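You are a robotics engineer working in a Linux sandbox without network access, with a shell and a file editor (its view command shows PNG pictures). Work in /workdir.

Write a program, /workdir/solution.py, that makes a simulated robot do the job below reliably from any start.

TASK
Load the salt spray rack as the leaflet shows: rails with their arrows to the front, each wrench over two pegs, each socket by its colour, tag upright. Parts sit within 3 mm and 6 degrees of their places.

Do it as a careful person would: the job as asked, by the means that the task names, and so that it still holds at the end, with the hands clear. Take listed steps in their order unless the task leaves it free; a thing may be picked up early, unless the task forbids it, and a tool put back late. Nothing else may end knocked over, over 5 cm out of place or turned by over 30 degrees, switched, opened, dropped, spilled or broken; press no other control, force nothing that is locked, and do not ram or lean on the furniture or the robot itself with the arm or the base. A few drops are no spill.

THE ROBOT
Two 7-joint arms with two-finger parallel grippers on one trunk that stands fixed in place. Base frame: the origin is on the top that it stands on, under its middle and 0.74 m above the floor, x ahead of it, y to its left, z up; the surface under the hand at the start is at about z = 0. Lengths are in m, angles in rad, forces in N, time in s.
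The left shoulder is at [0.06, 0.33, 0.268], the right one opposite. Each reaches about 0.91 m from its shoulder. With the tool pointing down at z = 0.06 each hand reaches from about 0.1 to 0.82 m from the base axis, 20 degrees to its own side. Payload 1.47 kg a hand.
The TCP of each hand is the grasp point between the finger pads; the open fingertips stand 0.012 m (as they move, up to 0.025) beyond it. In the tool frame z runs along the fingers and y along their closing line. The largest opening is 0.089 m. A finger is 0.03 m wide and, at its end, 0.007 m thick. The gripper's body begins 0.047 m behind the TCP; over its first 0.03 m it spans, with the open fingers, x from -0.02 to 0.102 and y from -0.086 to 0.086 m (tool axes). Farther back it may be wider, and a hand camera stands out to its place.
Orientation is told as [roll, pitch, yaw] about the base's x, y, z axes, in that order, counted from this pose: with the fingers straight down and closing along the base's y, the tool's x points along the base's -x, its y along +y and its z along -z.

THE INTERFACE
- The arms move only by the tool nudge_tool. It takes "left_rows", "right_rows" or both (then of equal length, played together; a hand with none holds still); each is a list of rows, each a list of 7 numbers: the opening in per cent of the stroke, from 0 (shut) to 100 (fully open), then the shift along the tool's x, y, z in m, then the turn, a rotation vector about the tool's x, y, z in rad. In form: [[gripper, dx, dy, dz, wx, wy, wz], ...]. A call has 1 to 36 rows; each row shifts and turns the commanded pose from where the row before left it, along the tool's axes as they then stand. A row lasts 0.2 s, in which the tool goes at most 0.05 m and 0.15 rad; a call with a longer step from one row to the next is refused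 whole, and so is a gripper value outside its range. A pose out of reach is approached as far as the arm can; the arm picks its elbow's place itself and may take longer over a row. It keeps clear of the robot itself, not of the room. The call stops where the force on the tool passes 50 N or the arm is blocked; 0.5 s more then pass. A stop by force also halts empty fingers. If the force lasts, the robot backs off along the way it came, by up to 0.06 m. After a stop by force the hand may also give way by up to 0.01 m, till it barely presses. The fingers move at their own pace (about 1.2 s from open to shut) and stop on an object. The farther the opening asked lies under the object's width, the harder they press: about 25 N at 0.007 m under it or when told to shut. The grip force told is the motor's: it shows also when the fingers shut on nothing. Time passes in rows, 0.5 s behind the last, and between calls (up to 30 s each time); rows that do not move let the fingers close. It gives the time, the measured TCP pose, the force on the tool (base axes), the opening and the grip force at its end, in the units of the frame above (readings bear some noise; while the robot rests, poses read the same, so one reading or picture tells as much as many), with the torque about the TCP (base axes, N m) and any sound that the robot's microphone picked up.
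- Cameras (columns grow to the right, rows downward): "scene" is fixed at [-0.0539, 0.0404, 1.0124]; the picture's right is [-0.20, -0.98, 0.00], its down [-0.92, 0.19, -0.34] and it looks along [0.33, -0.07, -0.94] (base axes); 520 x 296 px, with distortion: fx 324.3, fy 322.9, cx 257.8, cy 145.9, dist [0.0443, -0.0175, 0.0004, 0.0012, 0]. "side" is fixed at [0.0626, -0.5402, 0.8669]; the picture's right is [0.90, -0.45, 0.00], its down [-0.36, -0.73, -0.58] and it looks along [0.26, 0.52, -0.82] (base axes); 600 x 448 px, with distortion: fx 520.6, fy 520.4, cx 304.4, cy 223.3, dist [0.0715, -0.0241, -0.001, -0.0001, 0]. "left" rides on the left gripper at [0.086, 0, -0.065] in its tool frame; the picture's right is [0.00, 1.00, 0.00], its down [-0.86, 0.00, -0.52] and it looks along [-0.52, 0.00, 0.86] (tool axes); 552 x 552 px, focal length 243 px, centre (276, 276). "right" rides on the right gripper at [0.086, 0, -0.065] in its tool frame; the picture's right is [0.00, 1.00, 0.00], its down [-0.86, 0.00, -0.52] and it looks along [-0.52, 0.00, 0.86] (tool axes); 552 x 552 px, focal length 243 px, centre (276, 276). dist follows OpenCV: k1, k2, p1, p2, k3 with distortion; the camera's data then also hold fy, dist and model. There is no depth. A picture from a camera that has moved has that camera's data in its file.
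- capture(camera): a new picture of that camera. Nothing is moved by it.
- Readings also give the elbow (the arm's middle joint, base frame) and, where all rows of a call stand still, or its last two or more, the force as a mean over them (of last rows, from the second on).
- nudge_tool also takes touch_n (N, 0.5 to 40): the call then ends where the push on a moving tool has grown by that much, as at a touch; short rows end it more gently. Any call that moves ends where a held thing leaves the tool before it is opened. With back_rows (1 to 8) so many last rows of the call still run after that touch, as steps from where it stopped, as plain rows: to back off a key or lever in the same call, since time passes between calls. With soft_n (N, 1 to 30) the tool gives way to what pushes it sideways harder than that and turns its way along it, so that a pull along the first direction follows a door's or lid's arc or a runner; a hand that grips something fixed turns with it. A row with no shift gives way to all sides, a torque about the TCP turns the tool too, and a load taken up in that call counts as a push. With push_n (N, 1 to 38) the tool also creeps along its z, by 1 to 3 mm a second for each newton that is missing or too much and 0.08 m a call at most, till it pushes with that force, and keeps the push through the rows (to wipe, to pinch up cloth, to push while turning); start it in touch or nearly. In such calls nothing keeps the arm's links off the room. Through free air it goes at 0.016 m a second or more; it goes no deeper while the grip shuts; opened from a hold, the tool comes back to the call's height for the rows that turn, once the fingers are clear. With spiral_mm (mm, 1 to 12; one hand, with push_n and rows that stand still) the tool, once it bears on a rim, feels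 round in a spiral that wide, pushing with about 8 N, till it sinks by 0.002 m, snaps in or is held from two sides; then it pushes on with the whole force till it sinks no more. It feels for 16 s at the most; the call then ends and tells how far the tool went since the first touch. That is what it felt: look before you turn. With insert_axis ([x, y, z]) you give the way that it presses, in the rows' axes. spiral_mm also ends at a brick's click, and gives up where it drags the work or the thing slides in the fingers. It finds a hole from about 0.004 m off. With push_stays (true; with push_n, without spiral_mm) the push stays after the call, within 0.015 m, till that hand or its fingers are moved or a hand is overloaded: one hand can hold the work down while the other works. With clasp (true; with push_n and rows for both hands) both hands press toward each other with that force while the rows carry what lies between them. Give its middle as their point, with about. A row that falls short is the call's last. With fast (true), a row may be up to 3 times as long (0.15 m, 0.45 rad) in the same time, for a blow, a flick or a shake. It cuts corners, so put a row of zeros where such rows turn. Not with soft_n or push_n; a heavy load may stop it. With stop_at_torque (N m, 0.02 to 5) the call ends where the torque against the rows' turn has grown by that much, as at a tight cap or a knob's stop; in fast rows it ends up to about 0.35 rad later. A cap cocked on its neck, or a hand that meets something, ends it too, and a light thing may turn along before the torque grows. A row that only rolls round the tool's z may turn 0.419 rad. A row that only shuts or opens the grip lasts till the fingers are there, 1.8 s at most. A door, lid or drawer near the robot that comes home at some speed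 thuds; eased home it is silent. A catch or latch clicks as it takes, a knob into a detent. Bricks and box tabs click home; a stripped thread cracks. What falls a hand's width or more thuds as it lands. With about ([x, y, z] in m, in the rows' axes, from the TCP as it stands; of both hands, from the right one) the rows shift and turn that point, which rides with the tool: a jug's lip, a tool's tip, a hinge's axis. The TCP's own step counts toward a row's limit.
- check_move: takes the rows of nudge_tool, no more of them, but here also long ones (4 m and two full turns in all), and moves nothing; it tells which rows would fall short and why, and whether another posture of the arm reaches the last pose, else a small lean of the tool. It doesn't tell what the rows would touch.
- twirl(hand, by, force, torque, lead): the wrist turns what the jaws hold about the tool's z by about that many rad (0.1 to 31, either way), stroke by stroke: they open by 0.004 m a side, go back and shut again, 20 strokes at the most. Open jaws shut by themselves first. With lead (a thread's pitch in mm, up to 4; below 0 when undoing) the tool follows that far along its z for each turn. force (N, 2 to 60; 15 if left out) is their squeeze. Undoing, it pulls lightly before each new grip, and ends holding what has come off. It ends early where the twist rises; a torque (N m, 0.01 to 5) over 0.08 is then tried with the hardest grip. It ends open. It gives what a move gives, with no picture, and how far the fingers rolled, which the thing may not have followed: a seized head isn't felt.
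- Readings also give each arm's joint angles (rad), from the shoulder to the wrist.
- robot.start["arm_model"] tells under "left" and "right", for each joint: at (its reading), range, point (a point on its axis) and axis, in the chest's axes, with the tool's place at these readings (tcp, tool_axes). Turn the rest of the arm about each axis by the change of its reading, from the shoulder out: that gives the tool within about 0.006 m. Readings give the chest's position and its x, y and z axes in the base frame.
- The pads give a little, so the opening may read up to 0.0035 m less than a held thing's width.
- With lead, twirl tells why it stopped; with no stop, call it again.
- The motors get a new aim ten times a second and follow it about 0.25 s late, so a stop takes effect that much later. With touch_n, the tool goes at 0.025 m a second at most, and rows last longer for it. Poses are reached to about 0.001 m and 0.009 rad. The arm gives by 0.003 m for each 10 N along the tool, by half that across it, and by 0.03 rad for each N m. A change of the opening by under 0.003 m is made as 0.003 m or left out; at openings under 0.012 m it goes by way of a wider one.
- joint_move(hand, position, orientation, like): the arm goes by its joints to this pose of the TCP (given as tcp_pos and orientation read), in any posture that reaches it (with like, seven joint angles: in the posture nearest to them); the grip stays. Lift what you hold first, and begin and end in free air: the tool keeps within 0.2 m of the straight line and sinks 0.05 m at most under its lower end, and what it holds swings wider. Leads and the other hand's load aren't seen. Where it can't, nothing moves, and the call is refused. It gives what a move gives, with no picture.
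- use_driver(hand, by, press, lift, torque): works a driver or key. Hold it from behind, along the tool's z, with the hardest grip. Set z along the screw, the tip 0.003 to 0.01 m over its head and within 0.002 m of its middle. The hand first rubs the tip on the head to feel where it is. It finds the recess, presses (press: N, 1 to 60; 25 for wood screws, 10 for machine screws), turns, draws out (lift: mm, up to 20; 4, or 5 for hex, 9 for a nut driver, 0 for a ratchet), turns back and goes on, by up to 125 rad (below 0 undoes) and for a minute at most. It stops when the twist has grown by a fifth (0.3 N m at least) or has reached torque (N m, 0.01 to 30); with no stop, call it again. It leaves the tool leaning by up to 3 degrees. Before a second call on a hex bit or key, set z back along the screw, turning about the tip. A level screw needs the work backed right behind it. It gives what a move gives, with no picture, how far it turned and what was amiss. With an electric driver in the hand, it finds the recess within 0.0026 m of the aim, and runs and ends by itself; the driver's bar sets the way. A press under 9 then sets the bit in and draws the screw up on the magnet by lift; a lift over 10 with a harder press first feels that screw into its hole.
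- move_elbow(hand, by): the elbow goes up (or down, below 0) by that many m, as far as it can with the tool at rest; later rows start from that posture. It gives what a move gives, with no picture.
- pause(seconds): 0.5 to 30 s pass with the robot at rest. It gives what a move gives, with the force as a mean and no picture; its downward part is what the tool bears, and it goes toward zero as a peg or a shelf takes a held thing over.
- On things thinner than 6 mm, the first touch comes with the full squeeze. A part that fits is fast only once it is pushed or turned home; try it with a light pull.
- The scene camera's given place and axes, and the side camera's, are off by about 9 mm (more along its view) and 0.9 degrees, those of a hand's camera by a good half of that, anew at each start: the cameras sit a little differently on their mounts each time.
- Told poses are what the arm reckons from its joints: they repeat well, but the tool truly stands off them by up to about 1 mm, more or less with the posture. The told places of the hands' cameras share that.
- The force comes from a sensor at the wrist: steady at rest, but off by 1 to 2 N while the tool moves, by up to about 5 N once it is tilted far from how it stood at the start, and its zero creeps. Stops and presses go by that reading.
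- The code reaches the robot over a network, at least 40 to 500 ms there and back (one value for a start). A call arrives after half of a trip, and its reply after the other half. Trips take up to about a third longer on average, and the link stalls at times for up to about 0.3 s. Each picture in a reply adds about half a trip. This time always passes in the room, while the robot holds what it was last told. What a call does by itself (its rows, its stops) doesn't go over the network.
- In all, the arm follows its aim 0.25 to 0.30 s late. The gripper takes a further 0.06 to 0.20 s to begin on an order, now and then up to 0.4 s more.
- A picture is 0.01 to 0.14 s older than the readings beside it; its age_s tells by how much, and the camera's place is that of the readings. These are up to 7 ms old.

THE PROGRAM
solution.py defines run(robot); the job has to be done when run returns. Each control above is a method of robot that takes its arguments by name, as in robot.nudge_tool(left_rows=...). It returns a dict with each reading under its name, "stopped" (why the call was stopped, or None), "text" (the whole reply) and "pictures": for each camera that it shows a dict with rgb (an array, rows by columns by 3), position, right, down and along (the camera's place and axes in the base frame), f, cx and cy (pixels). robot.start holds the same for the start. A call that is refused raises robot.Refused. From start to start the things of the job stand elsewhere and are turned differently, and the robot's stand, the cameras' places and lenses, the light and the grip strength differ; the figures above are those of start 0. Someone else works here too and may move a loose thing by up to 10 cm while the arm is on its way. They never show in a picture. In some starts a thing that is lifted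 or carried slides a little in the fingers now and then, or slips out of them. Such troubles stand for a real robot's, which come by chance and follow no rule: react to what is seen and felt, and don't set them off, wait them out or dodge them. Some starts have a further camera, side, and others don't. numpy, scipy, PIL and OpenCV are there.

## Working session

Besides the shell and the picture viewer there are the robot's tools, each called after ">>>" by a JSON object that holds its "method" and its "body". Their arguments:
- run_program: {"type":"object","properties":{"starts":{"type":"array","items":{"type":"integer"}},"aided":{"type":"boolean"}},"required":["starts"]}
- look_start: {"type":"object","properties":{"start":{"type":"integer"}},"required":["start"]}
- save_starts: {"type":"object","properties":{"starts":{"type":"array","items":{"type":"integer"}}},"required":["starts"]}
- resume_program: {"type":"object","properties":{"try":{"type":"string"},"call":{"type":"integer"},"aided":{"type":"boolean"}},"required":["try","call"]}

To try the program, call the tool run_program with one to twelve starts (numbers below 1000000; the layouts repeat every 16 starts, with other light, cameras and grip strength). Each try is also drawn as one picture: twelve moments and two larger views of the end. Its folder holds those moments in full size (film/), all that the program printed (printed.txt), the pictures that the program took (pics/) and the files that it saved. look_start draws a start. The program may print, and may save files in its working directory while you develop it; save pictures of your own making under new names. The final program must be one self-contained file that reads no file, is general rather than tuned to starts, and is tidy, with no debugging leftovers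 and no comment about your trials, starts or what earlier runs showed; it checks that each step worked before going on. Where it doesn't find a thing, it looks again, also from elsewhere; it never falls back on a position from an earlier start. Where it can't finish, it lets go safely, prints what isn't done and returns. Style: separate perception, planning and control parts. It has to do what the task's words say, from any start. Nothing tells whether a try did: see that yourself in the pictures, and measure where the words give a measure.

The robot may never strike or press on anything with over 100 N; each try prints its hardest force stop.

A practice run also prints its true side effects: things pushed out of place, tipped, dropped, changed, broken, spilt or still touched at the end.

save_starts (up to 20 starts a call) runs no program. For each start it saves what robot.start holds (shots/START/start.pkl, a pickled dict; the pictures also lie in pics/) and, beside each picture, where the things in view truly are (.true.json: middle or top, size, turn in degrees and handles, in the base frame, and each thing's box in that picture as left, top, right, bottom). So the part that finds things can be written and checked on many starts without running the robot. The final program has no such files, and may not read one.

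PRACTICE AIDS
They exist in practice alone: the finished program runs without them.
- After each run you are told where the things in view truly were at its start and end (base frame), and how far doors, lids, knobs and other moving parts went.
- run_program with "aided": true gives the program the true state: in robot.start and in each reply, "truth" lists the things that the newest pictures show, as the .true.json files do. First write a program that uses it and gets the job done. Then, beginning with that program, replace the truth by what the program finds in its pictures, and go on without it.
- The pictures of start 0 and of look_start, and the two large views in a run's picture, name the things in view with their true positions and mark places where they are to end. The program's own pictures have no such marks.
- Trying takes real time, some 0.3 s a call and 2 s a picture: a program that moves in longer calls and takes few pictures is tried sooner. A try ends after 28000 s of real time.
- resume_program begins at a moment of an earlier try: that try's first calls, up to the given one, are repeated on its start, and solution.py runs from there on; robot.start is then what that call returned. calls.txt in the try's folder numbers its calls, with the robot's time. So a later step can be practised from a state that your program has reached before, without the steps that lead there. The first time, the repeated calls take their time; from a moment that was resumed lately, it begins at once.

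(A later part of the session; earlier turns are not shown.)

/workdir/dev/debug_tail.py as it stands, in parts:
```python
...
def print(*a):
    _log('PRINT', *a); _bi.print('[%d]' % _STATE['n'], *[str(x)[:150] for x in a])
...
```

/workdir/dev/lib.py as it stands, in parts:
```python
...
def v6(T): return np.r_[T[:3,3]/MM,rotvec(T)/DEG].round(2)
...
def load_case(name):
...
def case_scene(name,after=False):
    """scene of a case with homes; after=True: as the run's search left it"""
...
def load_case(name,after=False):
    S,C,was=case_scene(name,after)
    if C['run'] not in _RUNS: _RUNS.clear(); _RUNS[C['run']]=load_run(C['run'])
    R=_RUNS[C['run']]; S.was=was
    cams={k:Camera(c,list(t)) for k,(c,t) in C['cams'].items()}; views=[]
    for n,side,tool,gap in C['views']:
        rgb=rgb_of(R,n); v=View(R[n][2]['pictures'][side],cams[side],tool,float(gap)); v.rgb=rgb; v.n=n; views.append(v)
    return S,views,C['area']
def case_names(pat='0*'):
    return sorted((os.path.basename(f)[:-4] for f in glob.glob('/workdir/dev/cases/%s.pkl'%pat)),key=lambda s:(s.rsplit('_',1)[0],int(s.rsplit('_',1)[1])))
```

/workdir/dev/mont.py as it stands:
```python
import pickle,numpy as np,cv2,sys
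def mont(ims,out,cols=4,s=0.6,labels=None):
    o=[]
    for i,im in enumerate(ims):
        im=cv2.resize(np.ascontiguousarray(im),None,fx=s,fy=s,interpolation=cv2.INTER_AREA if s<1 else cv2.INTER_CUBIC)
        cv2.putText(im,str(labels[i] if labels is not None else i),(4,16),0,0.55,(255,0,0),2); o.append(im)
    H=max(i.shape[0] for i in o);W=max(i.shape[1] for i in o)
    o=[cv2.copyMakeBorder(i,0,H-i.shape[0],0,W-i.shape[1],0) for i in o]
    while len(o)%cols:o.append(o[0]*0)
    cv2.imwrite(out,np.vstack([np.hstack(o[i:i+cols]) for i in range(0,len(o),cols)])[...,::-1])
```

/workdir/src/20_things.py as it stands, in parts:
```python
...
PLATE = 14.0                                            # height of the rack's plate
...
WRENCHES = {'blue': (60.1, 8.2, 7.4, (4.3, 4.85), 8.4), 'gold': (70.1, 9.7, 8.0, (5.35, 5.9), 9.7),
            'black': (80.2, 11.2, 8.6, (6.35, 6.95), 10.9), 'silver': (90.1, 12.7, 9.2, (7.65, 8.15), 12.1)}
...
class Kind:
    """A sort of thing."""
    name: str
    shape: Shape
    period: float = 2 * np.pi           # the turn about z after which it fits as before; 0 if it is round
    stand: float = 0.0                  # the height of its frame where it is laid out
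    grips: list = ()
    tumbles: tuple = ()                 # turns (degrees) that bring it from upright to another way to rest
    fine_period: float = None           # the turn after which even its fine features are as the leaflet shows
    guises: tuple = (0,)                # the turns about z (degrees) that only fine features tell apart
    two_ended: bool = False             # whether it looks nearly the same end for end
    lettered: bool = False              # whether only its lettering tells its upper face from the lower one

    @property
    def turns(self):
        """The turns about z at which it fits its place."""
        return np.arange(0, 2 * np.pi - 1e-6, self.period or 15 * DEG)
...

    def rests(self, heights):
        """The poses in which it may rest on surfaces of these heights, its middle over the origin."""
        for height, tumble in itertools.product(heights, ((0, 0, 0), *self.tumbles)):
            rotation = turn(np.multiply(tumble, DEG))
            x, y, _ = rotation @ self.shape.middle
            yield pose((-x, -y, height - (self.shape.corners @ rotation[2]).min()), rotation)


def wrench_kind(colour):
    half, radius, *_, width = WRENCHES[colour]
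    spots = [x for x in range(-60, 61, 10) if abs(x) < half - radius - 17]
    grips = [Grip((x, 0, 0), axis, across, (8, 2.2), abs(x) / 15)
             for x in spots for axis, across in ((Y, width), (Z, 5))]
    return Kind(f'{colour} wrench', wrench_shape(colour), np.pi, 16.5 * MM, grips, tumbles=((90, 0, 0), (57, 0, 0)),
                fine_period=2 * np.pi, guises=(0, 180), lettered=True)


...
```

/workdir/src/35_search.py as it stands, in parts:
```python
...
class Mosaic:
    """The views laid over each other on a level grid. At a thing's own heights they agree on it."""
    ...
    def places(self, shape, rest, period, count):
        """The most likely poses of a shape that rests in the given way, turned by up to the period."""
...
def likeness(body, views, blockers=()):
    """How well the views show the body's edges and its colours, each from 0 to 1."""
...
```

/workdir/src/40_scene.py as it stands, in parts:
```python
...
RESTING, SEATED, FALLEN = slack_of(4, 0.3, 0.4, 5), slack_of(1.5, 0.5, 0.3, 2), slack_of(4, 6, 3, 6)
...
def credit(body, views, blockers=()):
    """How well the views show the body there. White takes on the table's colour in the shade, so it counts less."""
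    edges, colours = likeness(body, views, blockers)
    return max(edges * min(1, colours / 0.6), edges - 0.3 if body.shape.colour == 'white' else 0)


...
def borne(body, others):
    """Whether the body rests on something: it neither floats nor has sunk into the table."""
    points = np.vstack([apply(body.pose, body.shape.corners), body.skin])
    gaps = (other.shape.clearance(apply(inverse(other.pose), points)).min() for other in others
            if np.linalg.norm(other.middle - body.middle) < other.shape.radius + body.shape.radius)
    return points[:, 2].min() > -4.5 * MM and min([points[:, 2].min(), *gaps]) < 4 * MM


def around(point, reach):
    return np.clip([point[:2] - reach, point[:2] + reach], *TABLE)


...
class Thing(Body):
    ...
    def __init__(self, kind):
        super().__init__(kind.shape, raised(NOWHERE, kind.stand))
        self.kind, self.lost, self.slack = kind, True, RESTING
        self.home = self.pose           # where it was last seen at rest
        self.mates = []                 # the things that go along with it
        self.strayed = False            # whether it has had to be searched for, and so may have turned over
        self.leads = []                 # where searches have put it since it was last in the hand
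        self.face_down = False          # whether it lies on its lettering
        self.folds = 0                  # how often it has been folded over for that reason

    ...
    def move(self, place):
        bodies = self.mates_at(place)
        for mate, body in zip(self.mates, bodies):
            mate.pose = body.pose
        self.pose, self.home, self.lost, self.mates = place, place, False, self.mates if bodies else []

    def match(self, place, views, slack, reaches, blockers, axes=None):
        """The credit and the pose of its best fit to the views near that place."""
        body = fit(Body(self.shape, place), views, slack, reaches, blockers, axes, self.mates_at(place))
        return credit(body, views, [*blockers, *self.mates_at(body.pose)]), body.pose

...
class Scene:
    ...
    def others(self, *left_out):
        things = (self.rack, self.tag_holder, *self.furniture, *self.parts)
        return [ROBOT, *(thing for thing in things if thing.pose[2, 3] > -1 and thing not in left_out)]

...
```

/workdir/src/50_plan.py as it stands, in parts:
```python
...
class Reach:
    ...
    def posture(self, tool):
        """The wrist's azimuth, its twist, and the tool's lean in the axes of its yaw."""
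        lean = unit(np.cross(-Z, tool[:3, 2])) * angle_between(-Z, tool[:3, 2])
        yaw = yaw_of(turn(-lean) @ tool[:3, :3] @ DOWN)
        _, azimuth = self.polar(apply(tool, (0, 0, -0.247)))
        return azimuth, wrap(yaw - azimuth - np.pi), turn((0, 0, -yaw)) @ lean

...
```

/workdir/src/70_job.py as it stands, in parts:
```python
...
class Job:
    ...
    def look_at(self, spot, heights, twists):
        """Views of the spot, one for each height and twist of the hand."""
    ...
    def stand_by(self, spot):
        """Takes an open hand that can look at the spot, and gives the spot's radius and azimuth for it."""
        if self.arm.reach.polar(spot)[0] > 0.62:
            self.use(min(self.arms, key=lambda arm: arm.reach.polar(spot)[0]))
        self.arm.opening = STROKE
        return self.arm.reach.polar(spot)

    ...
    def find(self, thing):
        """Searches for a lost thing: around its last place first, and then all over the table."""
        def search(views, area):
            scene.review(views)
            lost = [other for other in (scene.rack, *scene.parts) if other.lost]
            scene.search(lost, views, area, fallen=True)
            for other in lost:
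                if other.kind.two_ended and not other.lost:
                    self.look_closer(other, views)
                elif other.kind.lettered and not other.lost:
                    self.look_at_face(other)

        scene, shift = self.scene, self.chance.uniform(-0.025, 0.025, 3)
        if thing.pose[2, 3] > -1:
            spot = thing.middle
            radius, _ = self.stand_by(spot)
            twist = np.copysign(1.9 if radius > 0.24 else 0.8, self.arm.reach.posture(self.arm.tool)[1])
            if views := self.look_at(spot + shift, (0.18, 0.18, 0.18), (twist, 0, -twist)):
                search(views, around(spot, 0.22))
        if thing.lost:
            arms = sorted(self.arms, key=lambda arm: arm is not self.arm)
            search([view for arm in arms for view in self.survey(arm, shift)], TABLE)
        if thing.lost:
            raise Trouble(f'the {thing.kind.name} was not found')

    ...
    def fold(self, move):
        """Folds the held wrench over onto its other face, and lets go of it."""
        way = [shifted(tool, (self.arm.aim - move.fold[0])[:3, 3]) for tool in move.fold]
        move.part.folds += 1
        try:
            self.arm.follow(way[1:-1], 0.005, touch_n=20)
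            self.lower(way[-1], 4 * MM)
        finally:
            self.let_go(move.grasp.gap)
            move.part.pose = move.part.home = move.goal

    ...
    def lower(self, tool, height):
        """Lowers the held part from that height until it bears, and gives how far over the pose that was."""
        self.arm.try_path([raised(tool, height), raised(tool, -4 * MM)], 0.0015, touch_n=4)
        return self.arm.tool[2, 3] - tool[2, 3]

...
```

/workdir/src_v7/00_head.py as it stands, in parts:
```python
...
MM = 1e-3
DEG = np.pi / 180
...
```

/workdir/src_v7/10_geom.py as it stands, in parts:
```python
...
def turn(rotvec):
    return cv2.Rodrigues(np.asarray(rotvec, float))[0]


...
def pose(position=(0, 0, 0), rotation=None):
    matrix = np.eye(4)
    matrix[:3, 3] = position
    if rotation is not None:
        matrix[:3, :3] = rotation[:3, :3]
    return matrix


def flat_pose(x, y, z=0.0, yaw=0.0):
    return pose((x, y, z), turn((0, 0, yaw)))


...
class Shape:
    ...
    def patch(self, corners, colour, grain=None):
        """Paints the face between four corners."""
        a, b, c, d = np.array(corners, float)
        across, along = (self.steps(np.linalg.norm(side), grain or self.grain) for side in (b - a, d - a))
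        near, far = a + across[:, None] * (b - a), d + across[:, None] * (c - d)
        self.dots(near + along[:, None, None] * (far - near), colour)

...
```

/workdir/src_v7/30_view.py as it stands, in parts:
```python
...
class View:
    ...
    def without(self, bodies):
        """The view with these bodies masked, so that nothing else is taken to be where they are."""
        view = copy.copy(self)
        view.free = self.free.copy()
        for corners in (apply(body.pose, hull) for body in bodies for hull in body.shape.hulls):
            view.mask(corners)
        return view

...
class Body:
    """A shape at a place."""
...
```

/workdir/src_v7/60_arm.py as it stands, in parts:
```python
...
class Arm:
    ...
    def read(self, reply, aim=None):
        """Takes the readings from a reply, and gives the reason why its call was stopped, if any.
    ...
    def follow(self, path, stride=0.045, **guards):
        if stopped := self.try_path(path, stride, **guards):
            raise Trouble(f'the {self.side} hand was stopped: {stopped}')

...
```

```bash
cd /workdir/dev; cat t1.py; echo ----; cat t11.py; echo ----; cat t12.py; grep -n "def surroundings_shape" -A16 ../src/20_things.py; grep -n "def clearance" -A14 ../src/10_geom.py;  cat > w_cases.py <<'E'
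from lib import *
for name in case_names():
    S,C,was=case_scene(name,True)
    for p in was:
        if p.kind.lettered and not name.startswith('033'): print(name,len(C['views']),p.kind.name,'LOST' if p.lost else ((p.middle/MM).round().astype(int),p.pose[2,:3].round(2)+0))
E
OMP_NUM_THREADS=1 python3 w_cases.py | cut -c1-130
```

```text
from lib import *
S,views,area=load_case('012_start1_224'); th=[p for p in S.parts if p.lost][0]; known=S.others(th); kind=th.kind
M=Mosaic(views,area,2.5*MM); out=[]
for rest in kind.rests((0,)):
    for sc,pl in M.places(kind.shape,rest,0 if rest[2,2]**2>.99 else 2*np.pi,4):
        c,p=th.match(pl,views,FALLEN,np.geomspace(7,2.5,4),known); b=Body(kind.shape,p)
        print('%.2f'%sc,(Body(kind.shape,pl).middle/MM).round(),'%.2f'%c,np.round(likeness(b,views,known),2),(b.middle/MM).round(),p[:3,2].round(2))
        if np.linalg.norm(b.middle[:2]-(.164,.185))<.02: out+=[overlay(v,[b],4,'auto') for v in views]
mont(out,'/workdir/v/a.png',6,1.3)
----
from lib import *
new=printed
def old(body, view, blockers):
    points, normals = apply(body.pose, body.shape.print[:, 0]), body.shape.print[:, 1] @ body.pose[:3, :3].T
    points = points[((unit(view.eye - points) * normals).sum(1) > 0.3) & view.shows(points, blockers)]
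    if len(points) < 8: return 0
    rows = points + np.array([-5.5, 5.5, -1, -0.5, 0, 0.5, 1])[:, None, None] * MM * body.pose[:3, 2]
    lightness = np.log(sample(view.image, view.project(rows)).mean((1, 2)) + 8)
    return lightness[:2].min() - lightness[2:].min() - 0.015
for name in case_names():
    if name[:3]<'016': continue
    S,C,was=case_scene(name,True)
    if len(C['views']) not in (5,10,13) and len(C['views'])!=3 or not any(p.kind in (TAG,TUBE) and not p.lost for p in was): continue
    S,views,area=load_case(name,True)
    for p in S.was:
        if p.kind in (TAG,TUBE) and not p.lost and (len(views)!=3 or min(v.eye[2] for v in views)<0.2):
            bl=S.others(p); o=[];n=[]
            for ch in p.kind.lookalikes(True):
                sc,pl=p.match(p.pose@ch,views,p.slack,NEAR,bl); b=Body(p.shape,pl)
                o.append(sc+3*sum(old(b,v,bl) for v in views)); n.append(sc+3*sum(new(b,v,bl) for v in views))
            print(name,p.kind.name,len(views),p.pose[:3,2].round(1),'old %.2f new %.2f'%(o[0]-o[1],n[0]-n[1]),'FLIP' if (o[0]>o[1])!=(n[0]>n[1]) else '',flush=True)
----
from lib import *
ims=[]
for name in sys.argv[1:]:
    S,views,area=load_case(name,True); p=S.of_kind(TAG)[0]
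    for v in views[-2:]:
        c=np.clip(v.project(p.middle),70,480).astype(int); r=65
        ims.append(overlay(v,[p],2,(c[0]-r,c[1]-r,c[0]+r,c[1]+r),S.others(p)))
mont(ims,'/workdir/v/a.png',6,1)
159:def surroundings_shape():
160-    """The two walls, the shelf and the tank that bound the work, with a margin, in the instrument stand's frame."""
161-    shape = Shape(spacing=500, grain=28)
162-    for a, b in (((345, -400), (345, 1330)), ((345, 1330), (-500, 1330))):
163-        shape.patch([(*a, 0), (*b, 0), (*b, 620), (*a, 620)], None)
164-    shape.box(250, -280, 0, 450, 190, 270)
165-    shape.box(-20, -360, 0, 150, 260, 250)
166-    return shape
167-
168-
169-def robot_shape():
170-    """The robot's two columns and its camera mast, in the base frame."""
171-    shape = Shape(spacing=50, grain=9)
172-    for side, (z0, z1, radius) in itertools.product((-1, 1), ((0, 12, 63), (12, 190, 50), (190, 340, 68))):
173-        shape.lathe(60, side * 330, [(z0, radius), (z1, radius)])
174-    for side, z in itertools.product((-1, 1), range(0, 340, 9)):    # the robot keeps its hands this far off
175-        shape.hoop(60, side * 330, z, 71 if z < 190 else 88, None)
218:    def clearance(self, points):
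219-        """How far each point (in the shape's frame) lies outside the solids, at the least."""
220-        depths = points @ self.planes[..., :3].reshape(-1, 3).T + self.planes[..., 3].ravel()
221-        return depths.reshape(len(points), *self.planes.shape[:2]).max(2).min(1)Traceback (most recent call last):
  File "/workdir/dev/w_cases.py", line 3, in <module>
    S,C,was=case_scene(name,True)
            ~~~~~~~~~~^^^^^^^^^^^
  File "/workdir/dev/lib.py", line 71, in case_scene
    for t,(p,l,f) in zip(T,C['after']):
                           ~^^^^^^^^^
KeyError: 'after'
```

```bash
cd /workdir/dev; cat > w_cases.py <<'E'
from lib import *
for name in case_names():
    try: S,C,was=case_scene(name,True)
    except KeyError: continue
    for p in was:
        if p.kind.lettered and not name.startswith('033'): print(name,len(C['views']),p.kind.name,'LOST' if p.lost else '%s %s'%((p.middle/MM).round().astype(int),p.pose[2,:3].round(2)+0))
E
OMP_NUM_THREADS=1 python3 w_cases.py | cut -c1-130; sed -n 140,158p ../src/20_things.py
```

```text
016_start36_173 3 gold wrench [317 -65  24] [-0.1   0.19  0.98]
016_start36_203 3 black wrench [ 315 -160   28] [ 0.26 -0.01  0.96]
016_start36_248 3 silver wrench LOST
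016_start36_265 8 silver wrench LOST
016_start36_272 3 silver wrench LOST
016_start36_289 8 silver wrench LOST
016_start36_296 3 silver wrench LOST
016_start36_313 8 silver wrench LOST
016_start36_320 3 silver wrench LOST
016_start36_337 8 silver wrench LOST
016_start36_344 3 silver wrench LOST
016_start36_361 8 silver wrench LOST
016_start36_368 3 silver wrench LOST
016_start36_385 8 silver wrench [ 530 -228   19] [-0.07  0.82  0.56]
016_start36_392 3 silver wrench LOST
016_start36_409 8 silver wrench [ 530 -226   20] [ 0.08 -0.82  0.56]
016_start36_736 3 gold wrench [317 -59  45] [-0.07 -0.02  1.  ]
016_start36_736 3 silver wrench LOST
016_start36_743 3 silver wrench LOST
016_start36_760 8 silver wrench [ 533 -224   20] [ 0.08 -0.83  0.55]
016_start40_99 3 blue wrench [ 379 -175   15] [-0.02  0.    1.  ]
016_start40_164 3 black wrench [ 342 -203   22] [-0.2   0.06  0.98]
016_start40_212 3 silver wrench [ 343 -334   16] [-0.01 -0.01  1.  ]
016_start41_109 3 blue wrench [ 264 -285   15] [-0.01  0.01  1.  ]
016_start42_176 3 gold wrench [ 329 -224   16] [ 0.   -0.01  1.  ]
016_start42_565 3 blue wrench [310  90  30] [-0.19 -0.07  0.98]
016_start42_565 3 gold wrench [274  90  31] [-0.16 -0.05  0.99]
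016_start42_565 3 black wrench [239  90  31] [-0.13 -0.02  0.99]
016_start42_565 3 silver wrench [202  90  25] [ 0.05 -0.02  1.  ]
016_start42_662 3 blue wrench [310  90  30] [-0.19 -0.06  0.98]
016_start42_662 3 gold wrench [275  91  31] [-0.16  0.09  0.98]
016_start42_662 3 black wrench [239  90  31] [0.13 0.   0.99]
016_start42_662 3 silver wrench [203  91  28] [ 0.08 -0.01  1.  ]
016_start42_689 3 blue wrench [310  90  30] [-0.19 -0.02  0.98]
016_start42_787 3 blue wrench [310  90  30] [0.19 0.13 0.97]
016_start42_787 3 gold wrench [275  91  30] [-0.16  0.04  0.99]
016_start42_787 3 black wrench [240  91  31] [-0.14 -0.05  0.99]
016_start42_787 3 silver wrench [205  91  31] [-0.12  0.04  0.99]
016_start42_859 3 gold wrench [273  91  17] [-0.03  0.02  1.  ]
016_start42_859 3 black wrench [238  92  31] [0.13 0.01 0.99]
016_start42_859 3 silver wrench [204  91  31] [-0.12 -0.01  0.99]
016_start42_967 3 gold wrench [275  91  17] [-0.03 -0.01  1.  ]
016_start42_967 3 black wrench [239  91  31] [-0.14  0.03  0.99]
016_start42_967 3 silver wrench [204  91  31] [-0.12  0.01  0.99]
016_start42_1021 3 gold wrench [276  91  17] [-0.01 -0.02  1.  ]
016_start42_1021 3 black wrench [240  91  31] [-0.14  0.01  0.99]
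016_start42_1021 3 silver wrench [205  91  32] [-0.12  0.08  0.99]
016_start42_1073 3 gold wrench [275  91  31] [-0.16  0.    0.99]
016_start42_1073 3 black wrench [239  91  31] [ 0.14 -0.04  0.99]
016_start42_1073 3 silver wrench [202  91  20] [0.   0.01 1.  ]
016_start45_149 3 blue wrench [ 246 -394   17] [ 0.   -0.01  1.  ]
016_start45_193 3 gold wrench [ 254 -473   17] [ 0.   -0.01  1.  ]
016_start45_257 3 silver wrench [ 347 -371   12] [-0.07  0.    1.  ]
021_start87_139 3 black wrench [ 315 -140    3] [0. 0. 1.]
021_start87_161 3 black wrench [ 315 -142    4] [ 0.   -0.01  1.  ]
024_start104_186 3 silver wrench [237 -49  41] [0. 0. 1.]
026_start110_159 3 black wrench [ 289 -214   16] [0. 0. 1.]
    return shape


def instrument_stand_shape():
    shape = Shape('slate', spacing=4, grain=6)
    shape.box(0, 0, 0, 8, 188, 63)
    shape.box(0, 0, 102, 110, 188, 40)
    for side in (-1, 1):
        shape.box(side * 91, 0, 8, 102, 6, 40)
    for x, colour, radius, top in ((-58, 'white', 16, 126), (0, 'blue', 12, 127), (58, 'red', 13, 139)):
        shape.colour = colour
        shape.lathe(x, 0, [(110, radius), (top, radius)])
    for y, colour in ((-90, 'gold'), (-133, 'orange'), (-176, 'orange')):       # the metal bars that lie behind it
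        bar = np.array([(-148, y - 14, 22), (130, y - 14, 22), (130, y + 14, 22), (-148, y + 14, 22)])
        shape.patch(bar, colour, 14)
        shape.hulls.append(bar * MM)
    return shape
```

```bash
cd /workdir/dev; cat > w1.py <<'E'
from lib import *
name=sys.argv[1]
S,views,area=load_case(name); th=[p for p in S.parts if p.lost and p.kind.lettered][0]; known=S.others(th); kind=th.kind
print(kind.shape.radius, PLATE, WRENCHES)
for cell in (2.5,4,6):
  t=time.time(); M=Mosaic([v.without(known) for v in views],area,cell*MM)
  rests=[]
  for h,tumble in ((0,(0,0,0)),(28,(0,0,0)),(42,(0,0,0)),(0,(0,10,0)),(0,(0,19,0)),(PLATE,(0,10,0))):
    R=turn(np.multiply(tumble,DEG)); x,y,_=R@kind.shape.middle
    rest=pose((-x,-y,h*MM-(kind.shape.corners@R[2]).min()),R)
    for sc,pl in M.places(kind.shape,rest,2*np.pi if tumble[1] else np.pi,2):
        c,p=th.match(pl,views,FALLEN,np.geomspace(2.8*cell,2.5,4),known); b=Body(kind.shape,p)
        print(cell,h,tumble[1],'%.2f'%sc,(Body(kind.shape,pl).middle/MM).round(),'%.2f'%c,np.round(likeness(b,views,known),2),(b.middle/MM).round(),p[2,:3].round(2),borne(b,known))
  print('%.0f s'%(time.time()-t))
E
OMP_NUM_THREADS=1 python3 w1.py 033_start122_504
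```

```text
0.10270306714017843 14.0 {'blue': (60.1, 8.2, 7.4, (4.3, 4.85), 8.4), 'gold': (70.1, 9.7, 8.0, (5.35, 5.9), 9.7), 'black': (80.2, 11.2, 8.6, (6.35, 6.95), 10.9), 'silver': (90.1, 12.7, 9.2, (7.65, 8.15), 12.1)}
2.5 0 0 0.53 [282. 185.   5.] 0.43 [0.43 0.83] [285. 184.  13.] [-0.06 -0.02  1.  ] True
2.5 0 0 0.50 [337. 242.   5.] 0.11 [0.11 1.  ] [335. 240.  -3.] [ 0.05 -0.03  1.  ] False
2.5 28 0 0.49 [217. 227.  33.] 0.11 [0.11 0.99] [214. 232.  22.] [ 0.1  -0.13  0.99] True
2.5 28 0 0.48 [445. 202.  33.] 0.11 [0.11 1.  ] [454. 198.  29.] [ 0.03 -0.07  1.  ] False
2.5 42 0 0.51 [220. 220.  47.] 0.11 [0.11 0.98] [217. 219.  45.] [ 0.05 -0.37  0.93] False
2.5 42 0 0.50 [320. 225.  47.] 0.11 [0.11 1.  ] [322. 223.  48.] [-0.02  0.43  0.9 ] False
2.5 0 10 0.54 [290. 157.  22.] 0.30 [0.3  0.87] [290. 157.  21.] [-0.14 -0.1   0.99] True
2.5 0 10 0.54 [287. 172.  22.] 0.34 [0.34 0.84] [288. 173.  23.] [-0.14 -0.08  0.99] True
2.5 0 19 0.67 [292. 155.  38.] 0.35 [0.35 0.86] [292. 157.  29.] [-0.31 -0.19  0.93] False
2.5 0 19 0.61 [287. 187.  38.] 0.60 [0.6 0.9] [288. 186.  33.] [-0.27  0.14  0.95] True
2.5 14.0 10 0.55 [287. 185.  36.] 0.60 [0.6 0.9] [288. 186.  33.] [-0.27  0.13  0.95] True
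2.5 14.0 10 0.52 [277. 227.  36.] 0.20 [0.2  0.84] [278. 228.  32.] [-0.1  -0.11  0.99] True
4 s
4 0 0 0.51 [280. 250.   5.] 0.13 [0.13 1.  ] [280. 242.  -6.] [-0.1  -0.08  0.99] False
4 0 0 0.51 [152. 110.   5.] 0.16 [0.16 1.  ] [163. 115.  -1.] [-0.03 -0.1   0.99] False
4 28 0 0.52 [452. 202.  33.] 0.18 [0.18 1.  ] [453. 200.  36.] [-0.15  0.39  0.91] False
4 28 0 0.51 [448. 122.  33.] 0.18 [0.18 1.  ] [452. 118.  37.] [0.05 0.14 0.99] False
4 42 0 0.52 [440. 202.  47.] 0.14 [0.14 1.  ] [441. 200.  54.] [-0.07  0.25  0.97] False
4 42 0 0.51 [432. 114.  47.] 0.17 [0.17 1.  ] [440. 111.  48.] [0.05 0.27 0.96] False
4 0 10 0.53 [288. 154.  22.] 0.35 [0.35 0.88] [290. 154.  20.] [-0.14 -0.05  0.99] True
4 0 10 0.53 [460. 206.  22.] 0.15 [0.15 1.  ] [465. 203.  22.] [ 0.01 -0.19  0.98] False
4 0 19 0.64 [292. 154.  38.] 0.32 [0.32 0.83] [292. 154.  30.] [-0.33  0.05  0.94] False
4 0 19 0.54 [296. 234.  38.] 0.18 [0.18 0.73] [291. 235.  31.] [-0.4   0.13  0.91] False
4 14.0 10 0.52 [448.  30.  36.] 0.30 [0.3 1. ] [452.  32.  43.] [-0.17 -0.34  0.93] False
4 14.0 10 0.52 [448. 150.  36.] 0.23 [0.23 1.  ] [449. 151.  46.] [-0.2  -0.16  0.97] False
2 s
6 0 0 0.54 [462. 218.   5.] 0.14 [0.14 1.  ] [464. 220.  17.] [-0.25  0.08  0.96] False
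6 0 0 0.53 [474. 260.   5.] 0.18 [0.18 0.98] [477. 256.  16.] [-0.16  0.36  0.92] False
6 28 0 0.53 [444. 206.  33.] 0.18 [0.18 1.  ] [452. 204.  37.] [-0.19  0.27  0.94] False
6 28 0 0.53 [438.  92.  33.] 0.23 [0.23 1.  ] [451.  87.  37.] [0.09 0.32 0.94] False
6 42 0 0.54 [438. 206.  47.] 0.20 [0.2 1. ] [443. 202.  53.] [-0.12  0.34  0.93] False
6 42 0 0.54 [180. 128.  47.] 0.19 [0.19 1.  ] [183. 128.  31.] [-0.05 -0.39  0.92] True
6 0 10 0.54 [456. 152.  22.] 0.26 [0.26 0.99] [462. 155.  31.] [-0.08 -0.34  0.94] False
6 0 10 0.54 [456. 206.  22.] 0.19 [0.19 1.  ] [464. 203.  25.] [ 0.05 -0.29  0.96] False
6 0 19 0.56 [438. 116.  38.] 0.17 [0.17 1.  ] [447. 113.  46.] [-0.33 -0.03  0.94] False
6 0 19 0.54 [294. 152.  38.] 0.32 [0.32 0.84] [292. 152.  28.] [-0.31 -0.02  0.95] False
6 14.0 10 0.52 [444. 206.  36.] 0.18 [0.18 1.  ] [451. 204.  39.] [-0.25  0.42  0.87] False
6 14.0 10 0.52 [438. 116.  36.] 0.17 [0.17 1.  ] [448. 116.  41.] [-0.11 -0.24  0.97] False
2 s
```

```bash
cd /workdir; grep -n "def without" -A22 src/30_view.py; grep -n "def box" -A16 src/10_geom.py; grep -n "def shows" -A14 src/30_view.py; grep -n "\.rests(\|\.leads\|\.home\b" src/*
```

```text
102:    def without(self, bodies):
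103-        """The view with these bodies masked, so that nothing else is taken to be where they are."""
104-        view = copy.copy(self)
105-        view.free = self.free.copy()
106-        for corners in (apply(body.pose, hull) for body in bodies for hull in body.shape.hulls):
107-            view.mask(corners)
108-        return view
109-
110-    def shows(self, points, blockers=()):
111-        """Which points lie in the free part of the picture, with none of the bodies before them."""
112-        column, row = np.clip(np.rint(self.project(points)), 0, len(self.free) - 1).astype(int).T
113-        shown = self.free[row, column] > 0
114-        for body in blockers:
115-            if shown.any() and body.near_sight(points[shown], self.eye):
116-                local = inverse(body.pose)
117-                shown[shown] = ~body.shape.hides(apply(local, points[shown]), apply(local, self.eye), 0.4 * MM)
118-        return shown
119-
120-    def crossings(self, pixels, normals, reach):
121-        """Offsets and strengths (0 to 1) of the edges that cross each normal within the reach."""
122-        offsets = np.arange(-reach - 1, reach + 1.1, 0.5)
123-        lines = pixels[:, None] + offsets[:, None] * normals[:, None]
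124-        sideways = normals[:, None, ::-1] * (1, -1)
166:    def box(self, x, y, z0, z1, width, depth):
167-        foot, top = self.rectangle(x, y, z0, width, depth), self.rectangle(x, y, z1, width, depth)
168-        self.solid(foot, top)
169-        self.patch(top, self.colour)
170-        for k in range(4):
171-            self.line(foot[k], top[k])
172-            self.patch([foot[k - 1], foot[k], top[k], top[k - 1]], self.colour)
173-
174-    def lathe(self, x, y, profile, bore=0.0, rims=(0, -1)):
175-        """Adds a round body from its (z, radius) profile; rims are the corners that show as edges."""
176-        angle = 2 * np.pi * np.arange(self.SIDES) / self.SIDES
177-        rings = [np.c_[x + r * np.cos(angle), y + r * np.sin(angle), z + 0 * angle] for z, r in profile]
178-        for index in rims:
179-            self.circle(x, y, *profile[index])
180-        for (z0, r0), (z1, r1), foot, top in zip(profile, profile[1:], rings, rings[1:]):
181-            self.solid(foot, top)
182-            length = np.hypot(z1 - z0, r1 - r0)
110:    def shows(self, points, blockers=()):
111-        """Which points lie in the free part of the picture, with none of the bodies before them."""
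112-        column, row = np.clip(np.rint(self.project(points)), 0, len(self.free) - 1).astype(int).T
113-        shown = self.free[row, column] > 0
114-        for body in blockers:
115-            if shown.any() and body.near_sight(points[shown], self.eye):
116-                local = inverse(body.pose)
117-                shown[shown] = ~body.shape.hides(apply(local, points[shown]), apply(local, self.eye), 0.4 * MM)
118-        return shown
119-
120-    def crossings(self, pixels, normals, reach):
121-        """Offsets and strengths (0 to 1) of the edges that cross each normal within the reach."""
122-        offsets = np.arange(-reach - 1, reach + 1.1, 0.5)
123-        lines = pixels[:, None] + offsets[:, None] * normals[:, None]
124-        sideways = normals[:, None, ::-1] * (1, -1)
src/40_scene.py:61:        self.home = self.pose           # where it was last seen at rest
src/40_scene.py:64:        self.leads = []                 # where searches have put it since it was last in the hand
src/40_scene.py:76:        self.pose, self.home, self.lost, self.mates = place, place, False, self.mates if bodies else []
src/40_scene.py:104:            letdowns = sum(np.linalg.norm(find.body.middle - lead) < 0.02 for lead in self.leads)
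src/40_scene.py:128:        rests = [flat_pose(0, 0, kind.stand), *kind.rests(np.array([0, PLATE, 28, 42]) * MM)]
src/40_scene.py:231:                likely += [(other.home, RESTING) for other in things if other.kind is kind]
src/40_scene.py:242:                thing.leads += [thing.middle] * fallen
src/50_plan.py:220:            stops += [flat_pose(*spot, 0, yaw) @ rest @ roll for rest in kind.rests([0])
src/70_job.py:108:        part.lost, part.leads = True, part.leads[:-1]
src/70_job.py:216:                part.mates, part.leads, part.pose = [], [], place
src/70_job.py:243:            move.part.pose = move.part.home = move.goal
src/70_job.py:335:                    self.travel(raised(hold.tool_for(hold.part.home), HOVER))
src/70_job.py:336:                    arm.follow([raised(hold.tool_for(hold.part.home), 0.02)], 0.005, touch_n=6)
```

```bash
cd /workdir; grep -n "hulls" src/*; sed -n 118,165p src/10_geom.py; sed -n 196,221p src/10_geom.py; sed -n 84,101p src/30_view.py
```

```text
src/10_geom.py:91:        self.corners, self.hulls = np.zeros((0, 3)), []
src/10_geom.py:164:        self.hulls.append(corners)
src/20_things.py:27:    plate = shape.hulls.pop()           # only its sides are closed to a search, for things may lie on it
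src/20_things.py:28:    shape.hulls += [plate[[k, (k + 1) % 4, k + 4, (k + 1) % 4 + 4]] for k in range(4)]
src/20_things.py:35:        shape.hulls.append(label * MM)
src/20_things.py:155:        shape.hulls.append(bar * MM)
src/30_view.py:106:        for corners in (apply(body.pose, hull) for body in bodies for hull in body.shape.hulls):
            self.line(a, b)

    def rectangle(self, x, y, z, width, depth):
        corners = np.array([(x + i * width / 2, y + j * depth / 2, z)
                            for i, j in ((-1, -1), (1, -1), (1, 1), (-1, 1))])
        self.outline(corners)
        return corners

    def circle(self, x, y, z, radius):
        angle = 2 * np.pi * self.steps(2 * np.pi * radius, self.spacing, 12)
        cos, sin = np.cos(angle), np.sin(angle)
        self.edge(np.c_[x + radius * cos, y + radius * sin, z + 0 * cos], np.c_[-sin, cos, 0 * cos])

    def dots(self, points, colour):
        self.skin = np.vstack([self.skin, np.reshape(points, (-1, 3)) * MM])
        self.paint = np.r_[self.paint, [colour] * (len(self.skin) - len(self.paint))]

    def patch(self, corners, colour, grain=None):
        """Paints the face between four corners."""
        a, b, c, d = np.array(corners, float)
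        across, along = (self.steps(np.linalg.norm(side), grain or self.grain) for side in (b - a, d - a))
        near, far = a + across[:, None] * (b - a), d + across[:, None] * (c - d)
        self.dots(near + along[:, None, None] * (far - near), colour)

    def hoop(self, x, y, z, radius, colour):
        """Paints a level circle."""
        angle = 2 * np.pi * self.steps(2 * np.pi * radius, self.grain)
        self.dots(np.c_[x + radius * np.cos(angle), y + radius * np.sin(angle), z + 0 * angle], colour)

    def scrape(self, x, y, z, width, depth):
        """Takes the paint off a level rectangle."""
        gone = (np.abs(self.skin / MM - (x, y, z)) < (width / 2, depth / 2, 0.7)).all(1)
        self.paint[gone] = None

    def solid(self, foot, top):
        """Adds the convex solid between two level, counter-clockwise polygons."""
        foot, top = np.array(foot) * MM, np.array(top) * MM
        normals = unit(np.cross(np.roll(foot, -1, axis=0) - foot, top - foot))
        planes = np.tile([0, 0, 1, -top[0, 2]], (self.SIDES + 2, 1))
        planes[0] = 0, 0, -1, foot[0, 2]
        planes[2:2 + len(foot)] = np.c_[normals, -(normals * foot).sum(1)]
        corners = np.vstack([foot, top])
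        middle = corners.mean(0)
        self.planes = np.concatenate([self.planes, planes[None]])
        self.spheres = np.vstack([self.spheres, [*middle, np.linalg.norm(corners - middle, axis=1).max()]])
        self.corners = np.vstack([self.corners, corners])
        self.hulls.append(corners)

        angle = np.arctan2(eye[1] - y, eye[0] - x) + side * np.arccos(np.clip(reach, -1, 1))
        cos, sin = np.cos(angle), np.sin(angle)
        points = np.vstack([self.points, np.c_[x + radius * cos, y + radius * sin, z]])
        tangents = np.vstack([self.tangents, unit(np.c_[slope * cos, slope * sin, 1 + 0 * cos])])
        return points, tangents, np.r_[np.ones(len(self.points), bool), np.abs(reach) < 1]

    def hides(self, points, eye, margin=-0.25 * MM):
        """Which points the solids, grown by the margin, hide from the eye (all in the shape's frame)."""
        rays, centres = eye - points, eye - self.spheres[:, :3]
        lengths, reaches = np.einsum('pk,pk->p', rays, rays)[:, None], rays @ centres.T
        along = np.clip(reaches / lengths, 0, 1)
        misses = np.einsum('sk,sk->s', centres, centres) - 2 * along * reaches + along ** 2 * lengths
        point, solid = np.nonzero(misses < (self.spheres[:, 3] + 2 * max(margin, 0)) ** 2)
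        near = (self.planes[solid, :, :3] @ points[point, :, None])[..., 0].T + self.planes[solid, :, 3].T - margin
        far = (self.planes @ np.r_[eye, 1])[solid].T - margin
        crossing = near / np.where(near == far, 1e-12, near - far)
        enter = np.where(near > 0, np.where(far > 0, 2.0, crossing), 0.0).max(0)
        leave = np.where((far > 0) & (near <= 0), crossing, 1.0).min(0)
        hidden = np.zeros(len(points), bool)
        hidden[point[enter < leave]] = True
        return hidden

    def clearance(self, points):
        """How far each point (in the shape's frame) lies outside the solids, at the least."""
        depths = points @ self.planes[..., :3].reshape(-1, 3).T + self.planes[..., 3].ravel()
        return depths.reshape(len(points), *self.planes.shape[:2]).max(2).min(1)

    def mask(self, corners):
        """Takes a convex solid, as far as it lies before the camera, out of the free part of the picture."""
        depths = (corners - self.eye) @ self.pose[:3, 2] - 0.01
        cuts = [(corners[a] * depths[b] - corners[b] * depths[a]) / (depths[b] - depths[a])
                for a, b in itertools.product(np.flatnonzero(depths <= 0), np.flatnonzero(depths > 0))]
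        if depths.max() > 0:
            hull = cv2.convexHull(self.project(np.vstack([corners[depths > 0], *cuts])).astype(np.int32))
            cv2.fillConvexPoly(self.free, hull, 0)
            cv2.polylines(self.free, [hull], True, 0, 5)

    def mask_hand(self):
        """Marks the part of the picture that the hand's own fingers and body leave free."""
        self.free = np.zeros(self.image.shape[:2], np.uint8)
        self.free[3:-3, 3:-3] = 1
        for box in (*finger_boxes(self.gap), *PALM):
            self.mask(apply(self.tool, list(itertools.product(*box.T))))
```

```bash
cd /workdir; cp -r src src_v8; python3 - <<'E'
def sub(f,a,b):
    s=open('src/'+f).read(); assert s.count(a)==1,(f,a,s.count(a)); open('src/'+f,'w').write(s.replace(a,b))
sub('20_things.py','''        bar = np.array([(-148, y - 14, 22), (130, y - 14, 22), (130, y + 14, 22), (-148, y + 14, 22)])
        shape.patch(bar, colour, 14)
        shape.hulls.append(bar * MM)
''','''        shape.patch([(-148, y - 14, 22), (130, y - 14, 22), (130, y + 14, 22), (-148, y + 14, 22)], colour, 14)
    shape.hulls.append(np.array([*itertools.product((-148, 130), (-400, -30), (0, 22))]) * MM)     # no part gets there
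''')
sub('20_things.py','''    fine_period: float = None ''','''    slants: tuple = ()                  # and those at which it may lean on other things
    fine_period: float = None ''')
sub('20_things.py','''    def rests(self, heights):
        """The poses in which it may rest on surfaces of these heights, its middle over the origin."""
        for height, tumble in itertools.product(heights, ((0, 0, 0), *self.tumbles)):
''','''    def rests(self, heights, leaning=False):
        """The poses in which it may rest on surfaces of these heights, its middle over the origin."""
        for height, tumble in itertools.product(heights, self.slants if leaning else ((0, 0, 0), *self.tumbles)):
''')
sub('20_things.py','''                fine_period=2 * np.pi, guises=(0, 180), lettered=True)''','''                slants=((0, 10, 0), (0, 19, 0)), fine_period=2 * np.pi, guises=(0, 180), lettered=True)''')
sub('40_scene.py','''        rests = [flat_pose(0, 0, kind.stand), *kind.rests(np.array([0, PLATE, 28, 42]) * MM)]
''','''        heights = np.array([0, PLATE, 28, 42]) * MM
        rests = [flat_pose(0, 0, kind.stand), *kind.rests(heights), *kind.rests(heights[:2], leaning=True)]
''')
sub('40_scene.py','''        self.face_down = False ''','''        self.lost_at = None             # where it went missing before the first of them
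        self.face_down = False ''')
sub('70_job.py','''        """Searches for a lost thing: around its last place first, and then all over the table."""''','''        """Searches for a lost thing: around its last place, around where it went missing, and all over the table."""''')
sub('70_job.py','''        if thing.pose[2, 3] > -1:
            spot = thing.middle
            radius, _ = self.stand_by(spot)
            twist = np.copysign(1.9 if radius > 0.24 else 0.8, self.arm.reach.posture(self.arm.tool)[1])
            if views := self.look_at(spot + shift, (0.18, 0.18, 0.18), (twist, 0, -twist)):
                search(views, around(spot, 0.22))
''','''        if not thing.leads or thing.lost_at is None:
            thing.lost_at = thing.middle
        for spot in (thing.middle, thing.lost_at)[:1 + (np.linalg.norm(thing.middle - thing.lost_at) > 0.1)]:
            if thing.lost and spot[2] > -1:
                radius, _ = self.stand_by(spot)
                twist = np.copysign(1.9 if radius > 0.24 else 0.8, self.arm.reach.posture(self.arm.tool)[1])
                if views := self.look_at(spot + shift, (0.18, 0.18, 0.18), (twist, 0, -twist)):
                    search(views, around(spot, 0.22))
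''')
E
cd dev; cat > w2.py <<'E'
from lib import *
for name in sys.argv[1:]:
    S,views,area=load_case(name); lost=[t for t in (S.rack,*S.parts) if t.lost]; t=time.time()
    S.search(lost,views,area,True)
    print(name,len(views),[(p.kind.name,'LOST' if p.lost else '%s %s %.2f'%((p.middle/MM).round().astype(int),p.pose[2,:3].round(2)+0,credit(p,views,S.others(p)))) for p in lost],'%.0f s'%(time.time()-t),flush=True)
E
export OMP_NUM_THREADS=1; (python3 w2.py 033_start122_{504,525,553,582,611,644,673,702,764,790,802,823} > o1.txt &
python3 w2.py 016_start36_{173,203,248,265,289,385,409,736,760} 016_start40_{99,164,212} 016_start42_{565,859} 016_start45_257 021_start87_139 024_start104_186 026_start110_159 > o2.txt; wait); cat o1.txt o2.txt
```

```text
Still running in the background as job /tmp/bash_jobs.1000/de704307e053 (pid 2569).
```

```bash
cd /workdir/dev; cat o1.txt o2.txt; cat /tmp/bash_jobs.1000/de704307e053/stderr | tail
```

```text
033_start122_504 3 [('silver wrench', '[288 186  33] [ 0.27 -0.04  0.96] 0.60')] 32 s
033_start122_525 8 [('silver wrench', '[288 186  33] [ 0.27 -0.01  0.96] 0.64')] 75 s
033_start122_553 8 [('silver wrench', '[288 186  33] [ 0.27 -0.03  0.96] 0.62')] 95 s
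033_start122_582 8 [('silver wrench', '[288 186  33] [ 0.27 -0.03  0.96] 0.64')] 90 s
033_start122_611 8 [('silver wrench', '[288 186  33] [ 0.27 -0.04  0.96] 0.63')] 99 s
033_start122_644 8 [('silver wrench', '[288 186  33] [ 0.27 -0.04  0.96] 0.62')] 100 s
033_start122_673 8 [('silver wrench', '[288 186  33] [ 0.27 -0.04  0.96] 0.62')] 88 s
033_start122_702 8 [('silver wrench', '[288 186  33] [ 0.27 -0.03  0.96] 0.63')] 93 s
033_start122_764 8 [('silver wrench', '[288 186  33] [ 0.27 -0.04  0.96] 0.63')] 95 s
033_start122_790 8 [('silver wrench', '[288 186  33] [ 0.27 -0.04  0.96] 0.63')] 107 s
033_start122_802 3 [('silver wrench', 'LOST')] 29 s
033_start122_823 8 [('silver wrench', '[288 186  33] [ 0.27 -0.03  0.96] 0.64')] 99 s
016_start36_173 3 [('gold wrench', '[317 -65  24] [ 0.1  -0.19  0.98] 0.78')] 24 s
016_start36_203 3 [('black wrench', '[ 315 -160   28] [ 0.27 -0.01  0.96] 0.75')] 23 s
016_start36_248 3 [('silver wrench', '[324  -8  40] [-0.01 -0.97  0.24] 0.41')] 29 s
016_start36_265 8 [('silver wrench', '[305 -11  48] [ 0.    1.   -0.08] 0.57')] 72 s
016_start36_289 8 [('silver wrench', '[320  42  10] [0.01 1.   0.01] 0.43')] 85 s
016_start36_385 8 [('silver wrench', '[294  39   8] [-0.01 -1.    0.03] 0.42')] 78 s
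016_start36_409 8 [('silver wrench', '[305 -10  48] [ 0.    1.   -0.01] 0.53')] 93 s
016_start36_736 3 [('gold wrench', '[317 -59  45] [-0.07 -0.02  1.  ] 0.67'), ('silver wrench', '[309  -4  59] [0.07 0.42 0.91] 0.36'), ('tag', '[356 -46  37] [-0.98 -0.19 -0.08] 0.25')] 94 s
016_start36_760 8 [('silver wrench', '[306 -10  48] [ 0.01 -1.    0.02] 0.59')] 71 s
016_start40_99 3 [('blue wrench', '[ 379 -175   15] [-0.02  0.    1.  ] 0.74')] 11 s
016_start40_164 3 [('black wrench', '[ 342 -203   22] [-0.2   0.05  0.98] 0.70')] 23 s
016_start40_212 3 [('silver wrench', '[ 343 -334   16] [-0.01 -0.02  1.  ] 0.68')] 29 s
016_start42_565 3 [('blue wrench', '[310  90  30] [-0.19 -0.01  0.98] 0.72'), ('gold wrench', '[274  90  31] [-0.16 -0.01  0.99] 0.70'), ('black wrench', '[239  90  31] [-0.14 -0.01  0.99] 0.74'), ('silver wrench', '[204  89  33] [-0.16 -0.03  0.99] 0.50')] 71 s
016_start42_859 3 [('gold wrench', '[275  91  31] [-0.16  0.    0.99] 0.74'), ('black wrench', '[238  91  31] [0.14 0.   0.99] 0.72'), ('silver wrench', '[204  91  35] [-0.16 -0.01  0.99] 0.54')] 63 s
016_start45_257 3 [('silver wrench', '[ 347 -371   12] [-0.07 -0.01  1.  ] 0.63')] 35 s
021_start87_139 3 [('black wrench', '[ 315 -140    3] [0. 0. 1.] 0.79')] 18 s
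024_start104_186 3 [('silver wrench', '[237 -49  41] [0. 0. 1.] 0.67')] 40 s
026_start110_159 3 [('black wrench', '[ 289 -214   16] [0. 0. 1.] 0.77')] 19 s
```

```bash
cd /workdir/dev; export OMP_NUM_THREADS=1; cat > v36.py <<'E'
from lib import *
S,V,area=load_case('016_start36_248'); th=[p for p in S.parts if p.lost and p.kind.lettered][0]; known=S.others(th); kind=th.kind
mont([v.rgb for v in V],'/workdir/v/a.png',3,1.0,[v.n for v in V])
print(v6(S.rack.pose))
M=Mosaic([v.without(known) for v in V],area,2.5*MM)
for rest in kind.rests(np.array([28,42])*MM):
    for sc,pl in M.places(kind.shape,rest,2*np.pi,3):
        c,p=th.match(pl,V,FALLEN,np.geomspace(7,2.5,4),known); b=Body(kind.shape,p)
        print('%.2f'%sc,(Body(kind.shape,pl).middle/MM).round(),pl[2,:3].round(2),'%.2f'%c,np.round(likeness(b,V,known),2),(b.middle/MM).round(),p[2,:3].round(2),borne(b,known))
E
python3 v36.py
```

```text
[ 320.15  -79.08    0.19    0.32    0.16 -174.4 ]
0.52 [183. -96.  33.] [0. 0. 1.] 0.15 [0.15 0.99] [184. -94.  29.] [0.01 0.07 1.  ] False
0.51 [ 183. -111.   33.] [0. 0. 1.] 0.15 [0.15 1.  ] [ 183. -113.   27.] [-0.01 -0.18  0.98] False
0.49 [173. -51.  33.] [0. 0. 1.] 0.12 [0.12 1.  ] [173. -53.  20.] [-0.1   0.01  0.99] True
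0.67 [273.  -9.  40.] [0. 1. 0.] 0.25 [0.25 0.91] [275. -11.  44.] [0.02 0.96 0.28] True
0.63 [348.  -4.  40.] [0. 1. 0.] 0.34 [0.34 0.86] [344.  -6.  45.] [-0.03  1.    0.06] True
0.62 [360.  -1.  40.] [0. 1. 0.] 0.32 [0.32 0.86] [359.  -4.  42.] [0.   1.   0.07] True
0.51 [ 183. -104.   41.] [0.   0.84 0.54] 0.21 [0.21 1.  ] [ 183. -107.   27.] [0.02 0.88 0.48] True
0.51 [275.  -9.  41.] [0.   0.84 0.54] 0.28 [0.28 0.83] [278. -13.  48.] [-0.    0.97  0.25] True
0.50 [ 308. -121.   41.] [0.   0.84 0.54] 0.17 [0.17 0.88] [ 306. -123.   46.] [-0.    0.65  0.76] False
0.50 [180. -91.  47.] [0. 0. 1.] 0.16 [0.16 1.  ] [179. -93.  34.] [-0.01  0.08  1.  ] False
0.50 [273.  -6.  47.] [0. 0. 1.] 0.18 [0.18 0.78] [275.  -8.  49.] [0.01 0.09 1.  ] True
0.50 [180. -69.  47.] [0. 0. 1.] 0.12 [0.12 1.  ] [176. -67.  29.] [-0.07  0.14  0.99] True
0.70 [270. -14.  55.] [0. 1. 0.] 0.28 [0.28 0.95] [271. -14.  49.] [-0.01  1.    0.08] False
0.66 [248. -14.  55.] [0. 1. 0.] 0.22 [0.22 0.95] [247. -16.  56.] [0.02 1.   0.05] True
0.65 [330.  -9.  55.] [0. 1. 0.] 0.32 [0.32 0.74] [330.  -8.  50.] [-0.07  1.   -0.04] True
0.55 [273. -19.  55.] [0.   0.84 0.54] 0.23 [0.23 0.8 ] [272. -20.  58.] [-0.05  0.88  0.47] False
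0.53 [250. -19.  55.] [0.   0.84 0.54] 0.28 [0.28 0.78] [250. -18.  45.] [-0.05  0.96  0.27] True
0.52 [208. -24.  55.] [0.   0.84 0.54] 0.24 [0.24 0.88] [206. -25.  51.] [0.01 0.93 0.38] True
```

View /workdir/v/a.png

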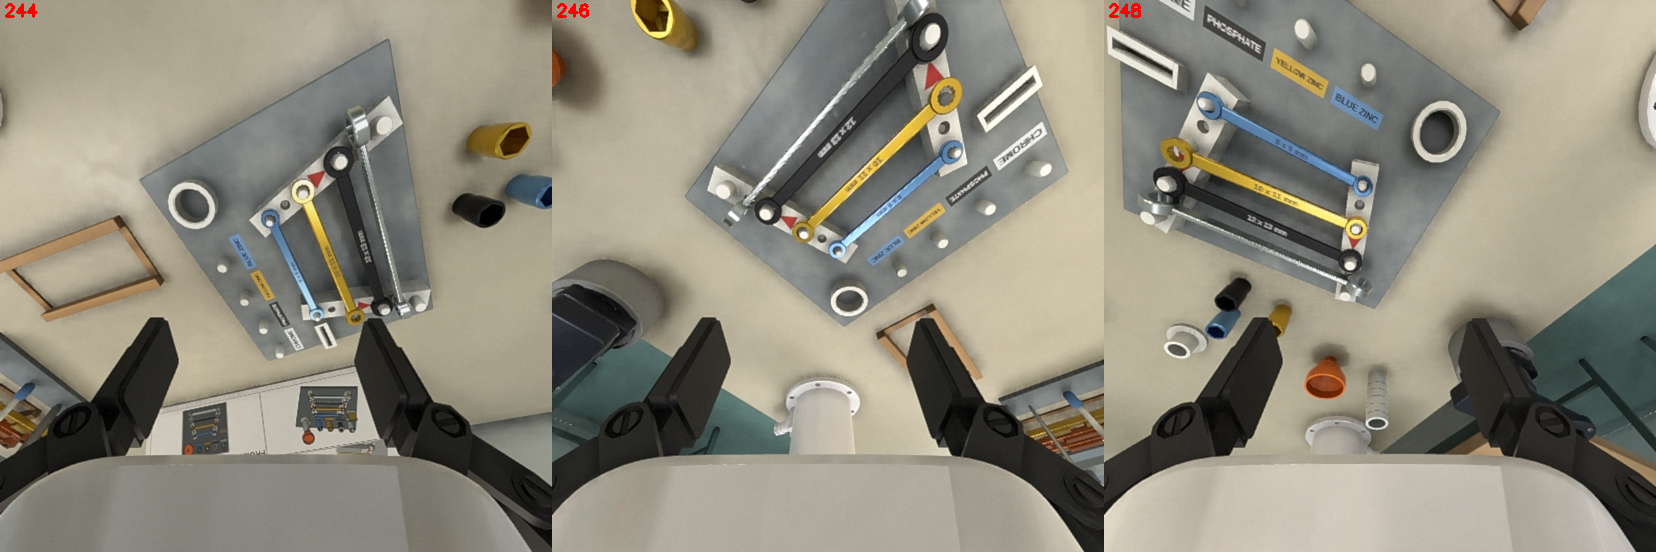

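```bash
cd /workdir; export OMP_NUM_THREADS=1; python3 - <<'E'
def sub(f,a,b):
    s=open('src/'+f).read(); assert s.count(a)==1,(f,a,s.count(a)); open('src/'+f,'w').write(s.replace(a,b))
sub('70_job.py','''        move.part.folds += 1
        try:
            self.arm.follow(way[1:-1], 0.005, touch_n=20)
            self.lower(way[-1], 4 * MM)
''','''        try:
            self.arm.follow(way[1:-1], 0.005, touch_n=20)
            self.lower(way[-1], 4 * MM)
            move.part.folds += 1
''')
import glob,cv2,numpy as np,os
ims=[]
for d in ('128','135','122'):
    fs=sorted(glob.glob('/workdir/runs/033_start%s/pics/*.png'%d),key=lambda f:int(os.path.basename(f).split('_')[0]))
    ims.append(cv2.resize(cv2.imread(fs[-2])[0:300,110:450],None,fx=1.7,fy=1.7,interpolation=cv2.INTER_CUBIC))
cv2.imwrite('v/a.png',np.hstack(ims))
E
```

```text
(no output)
```

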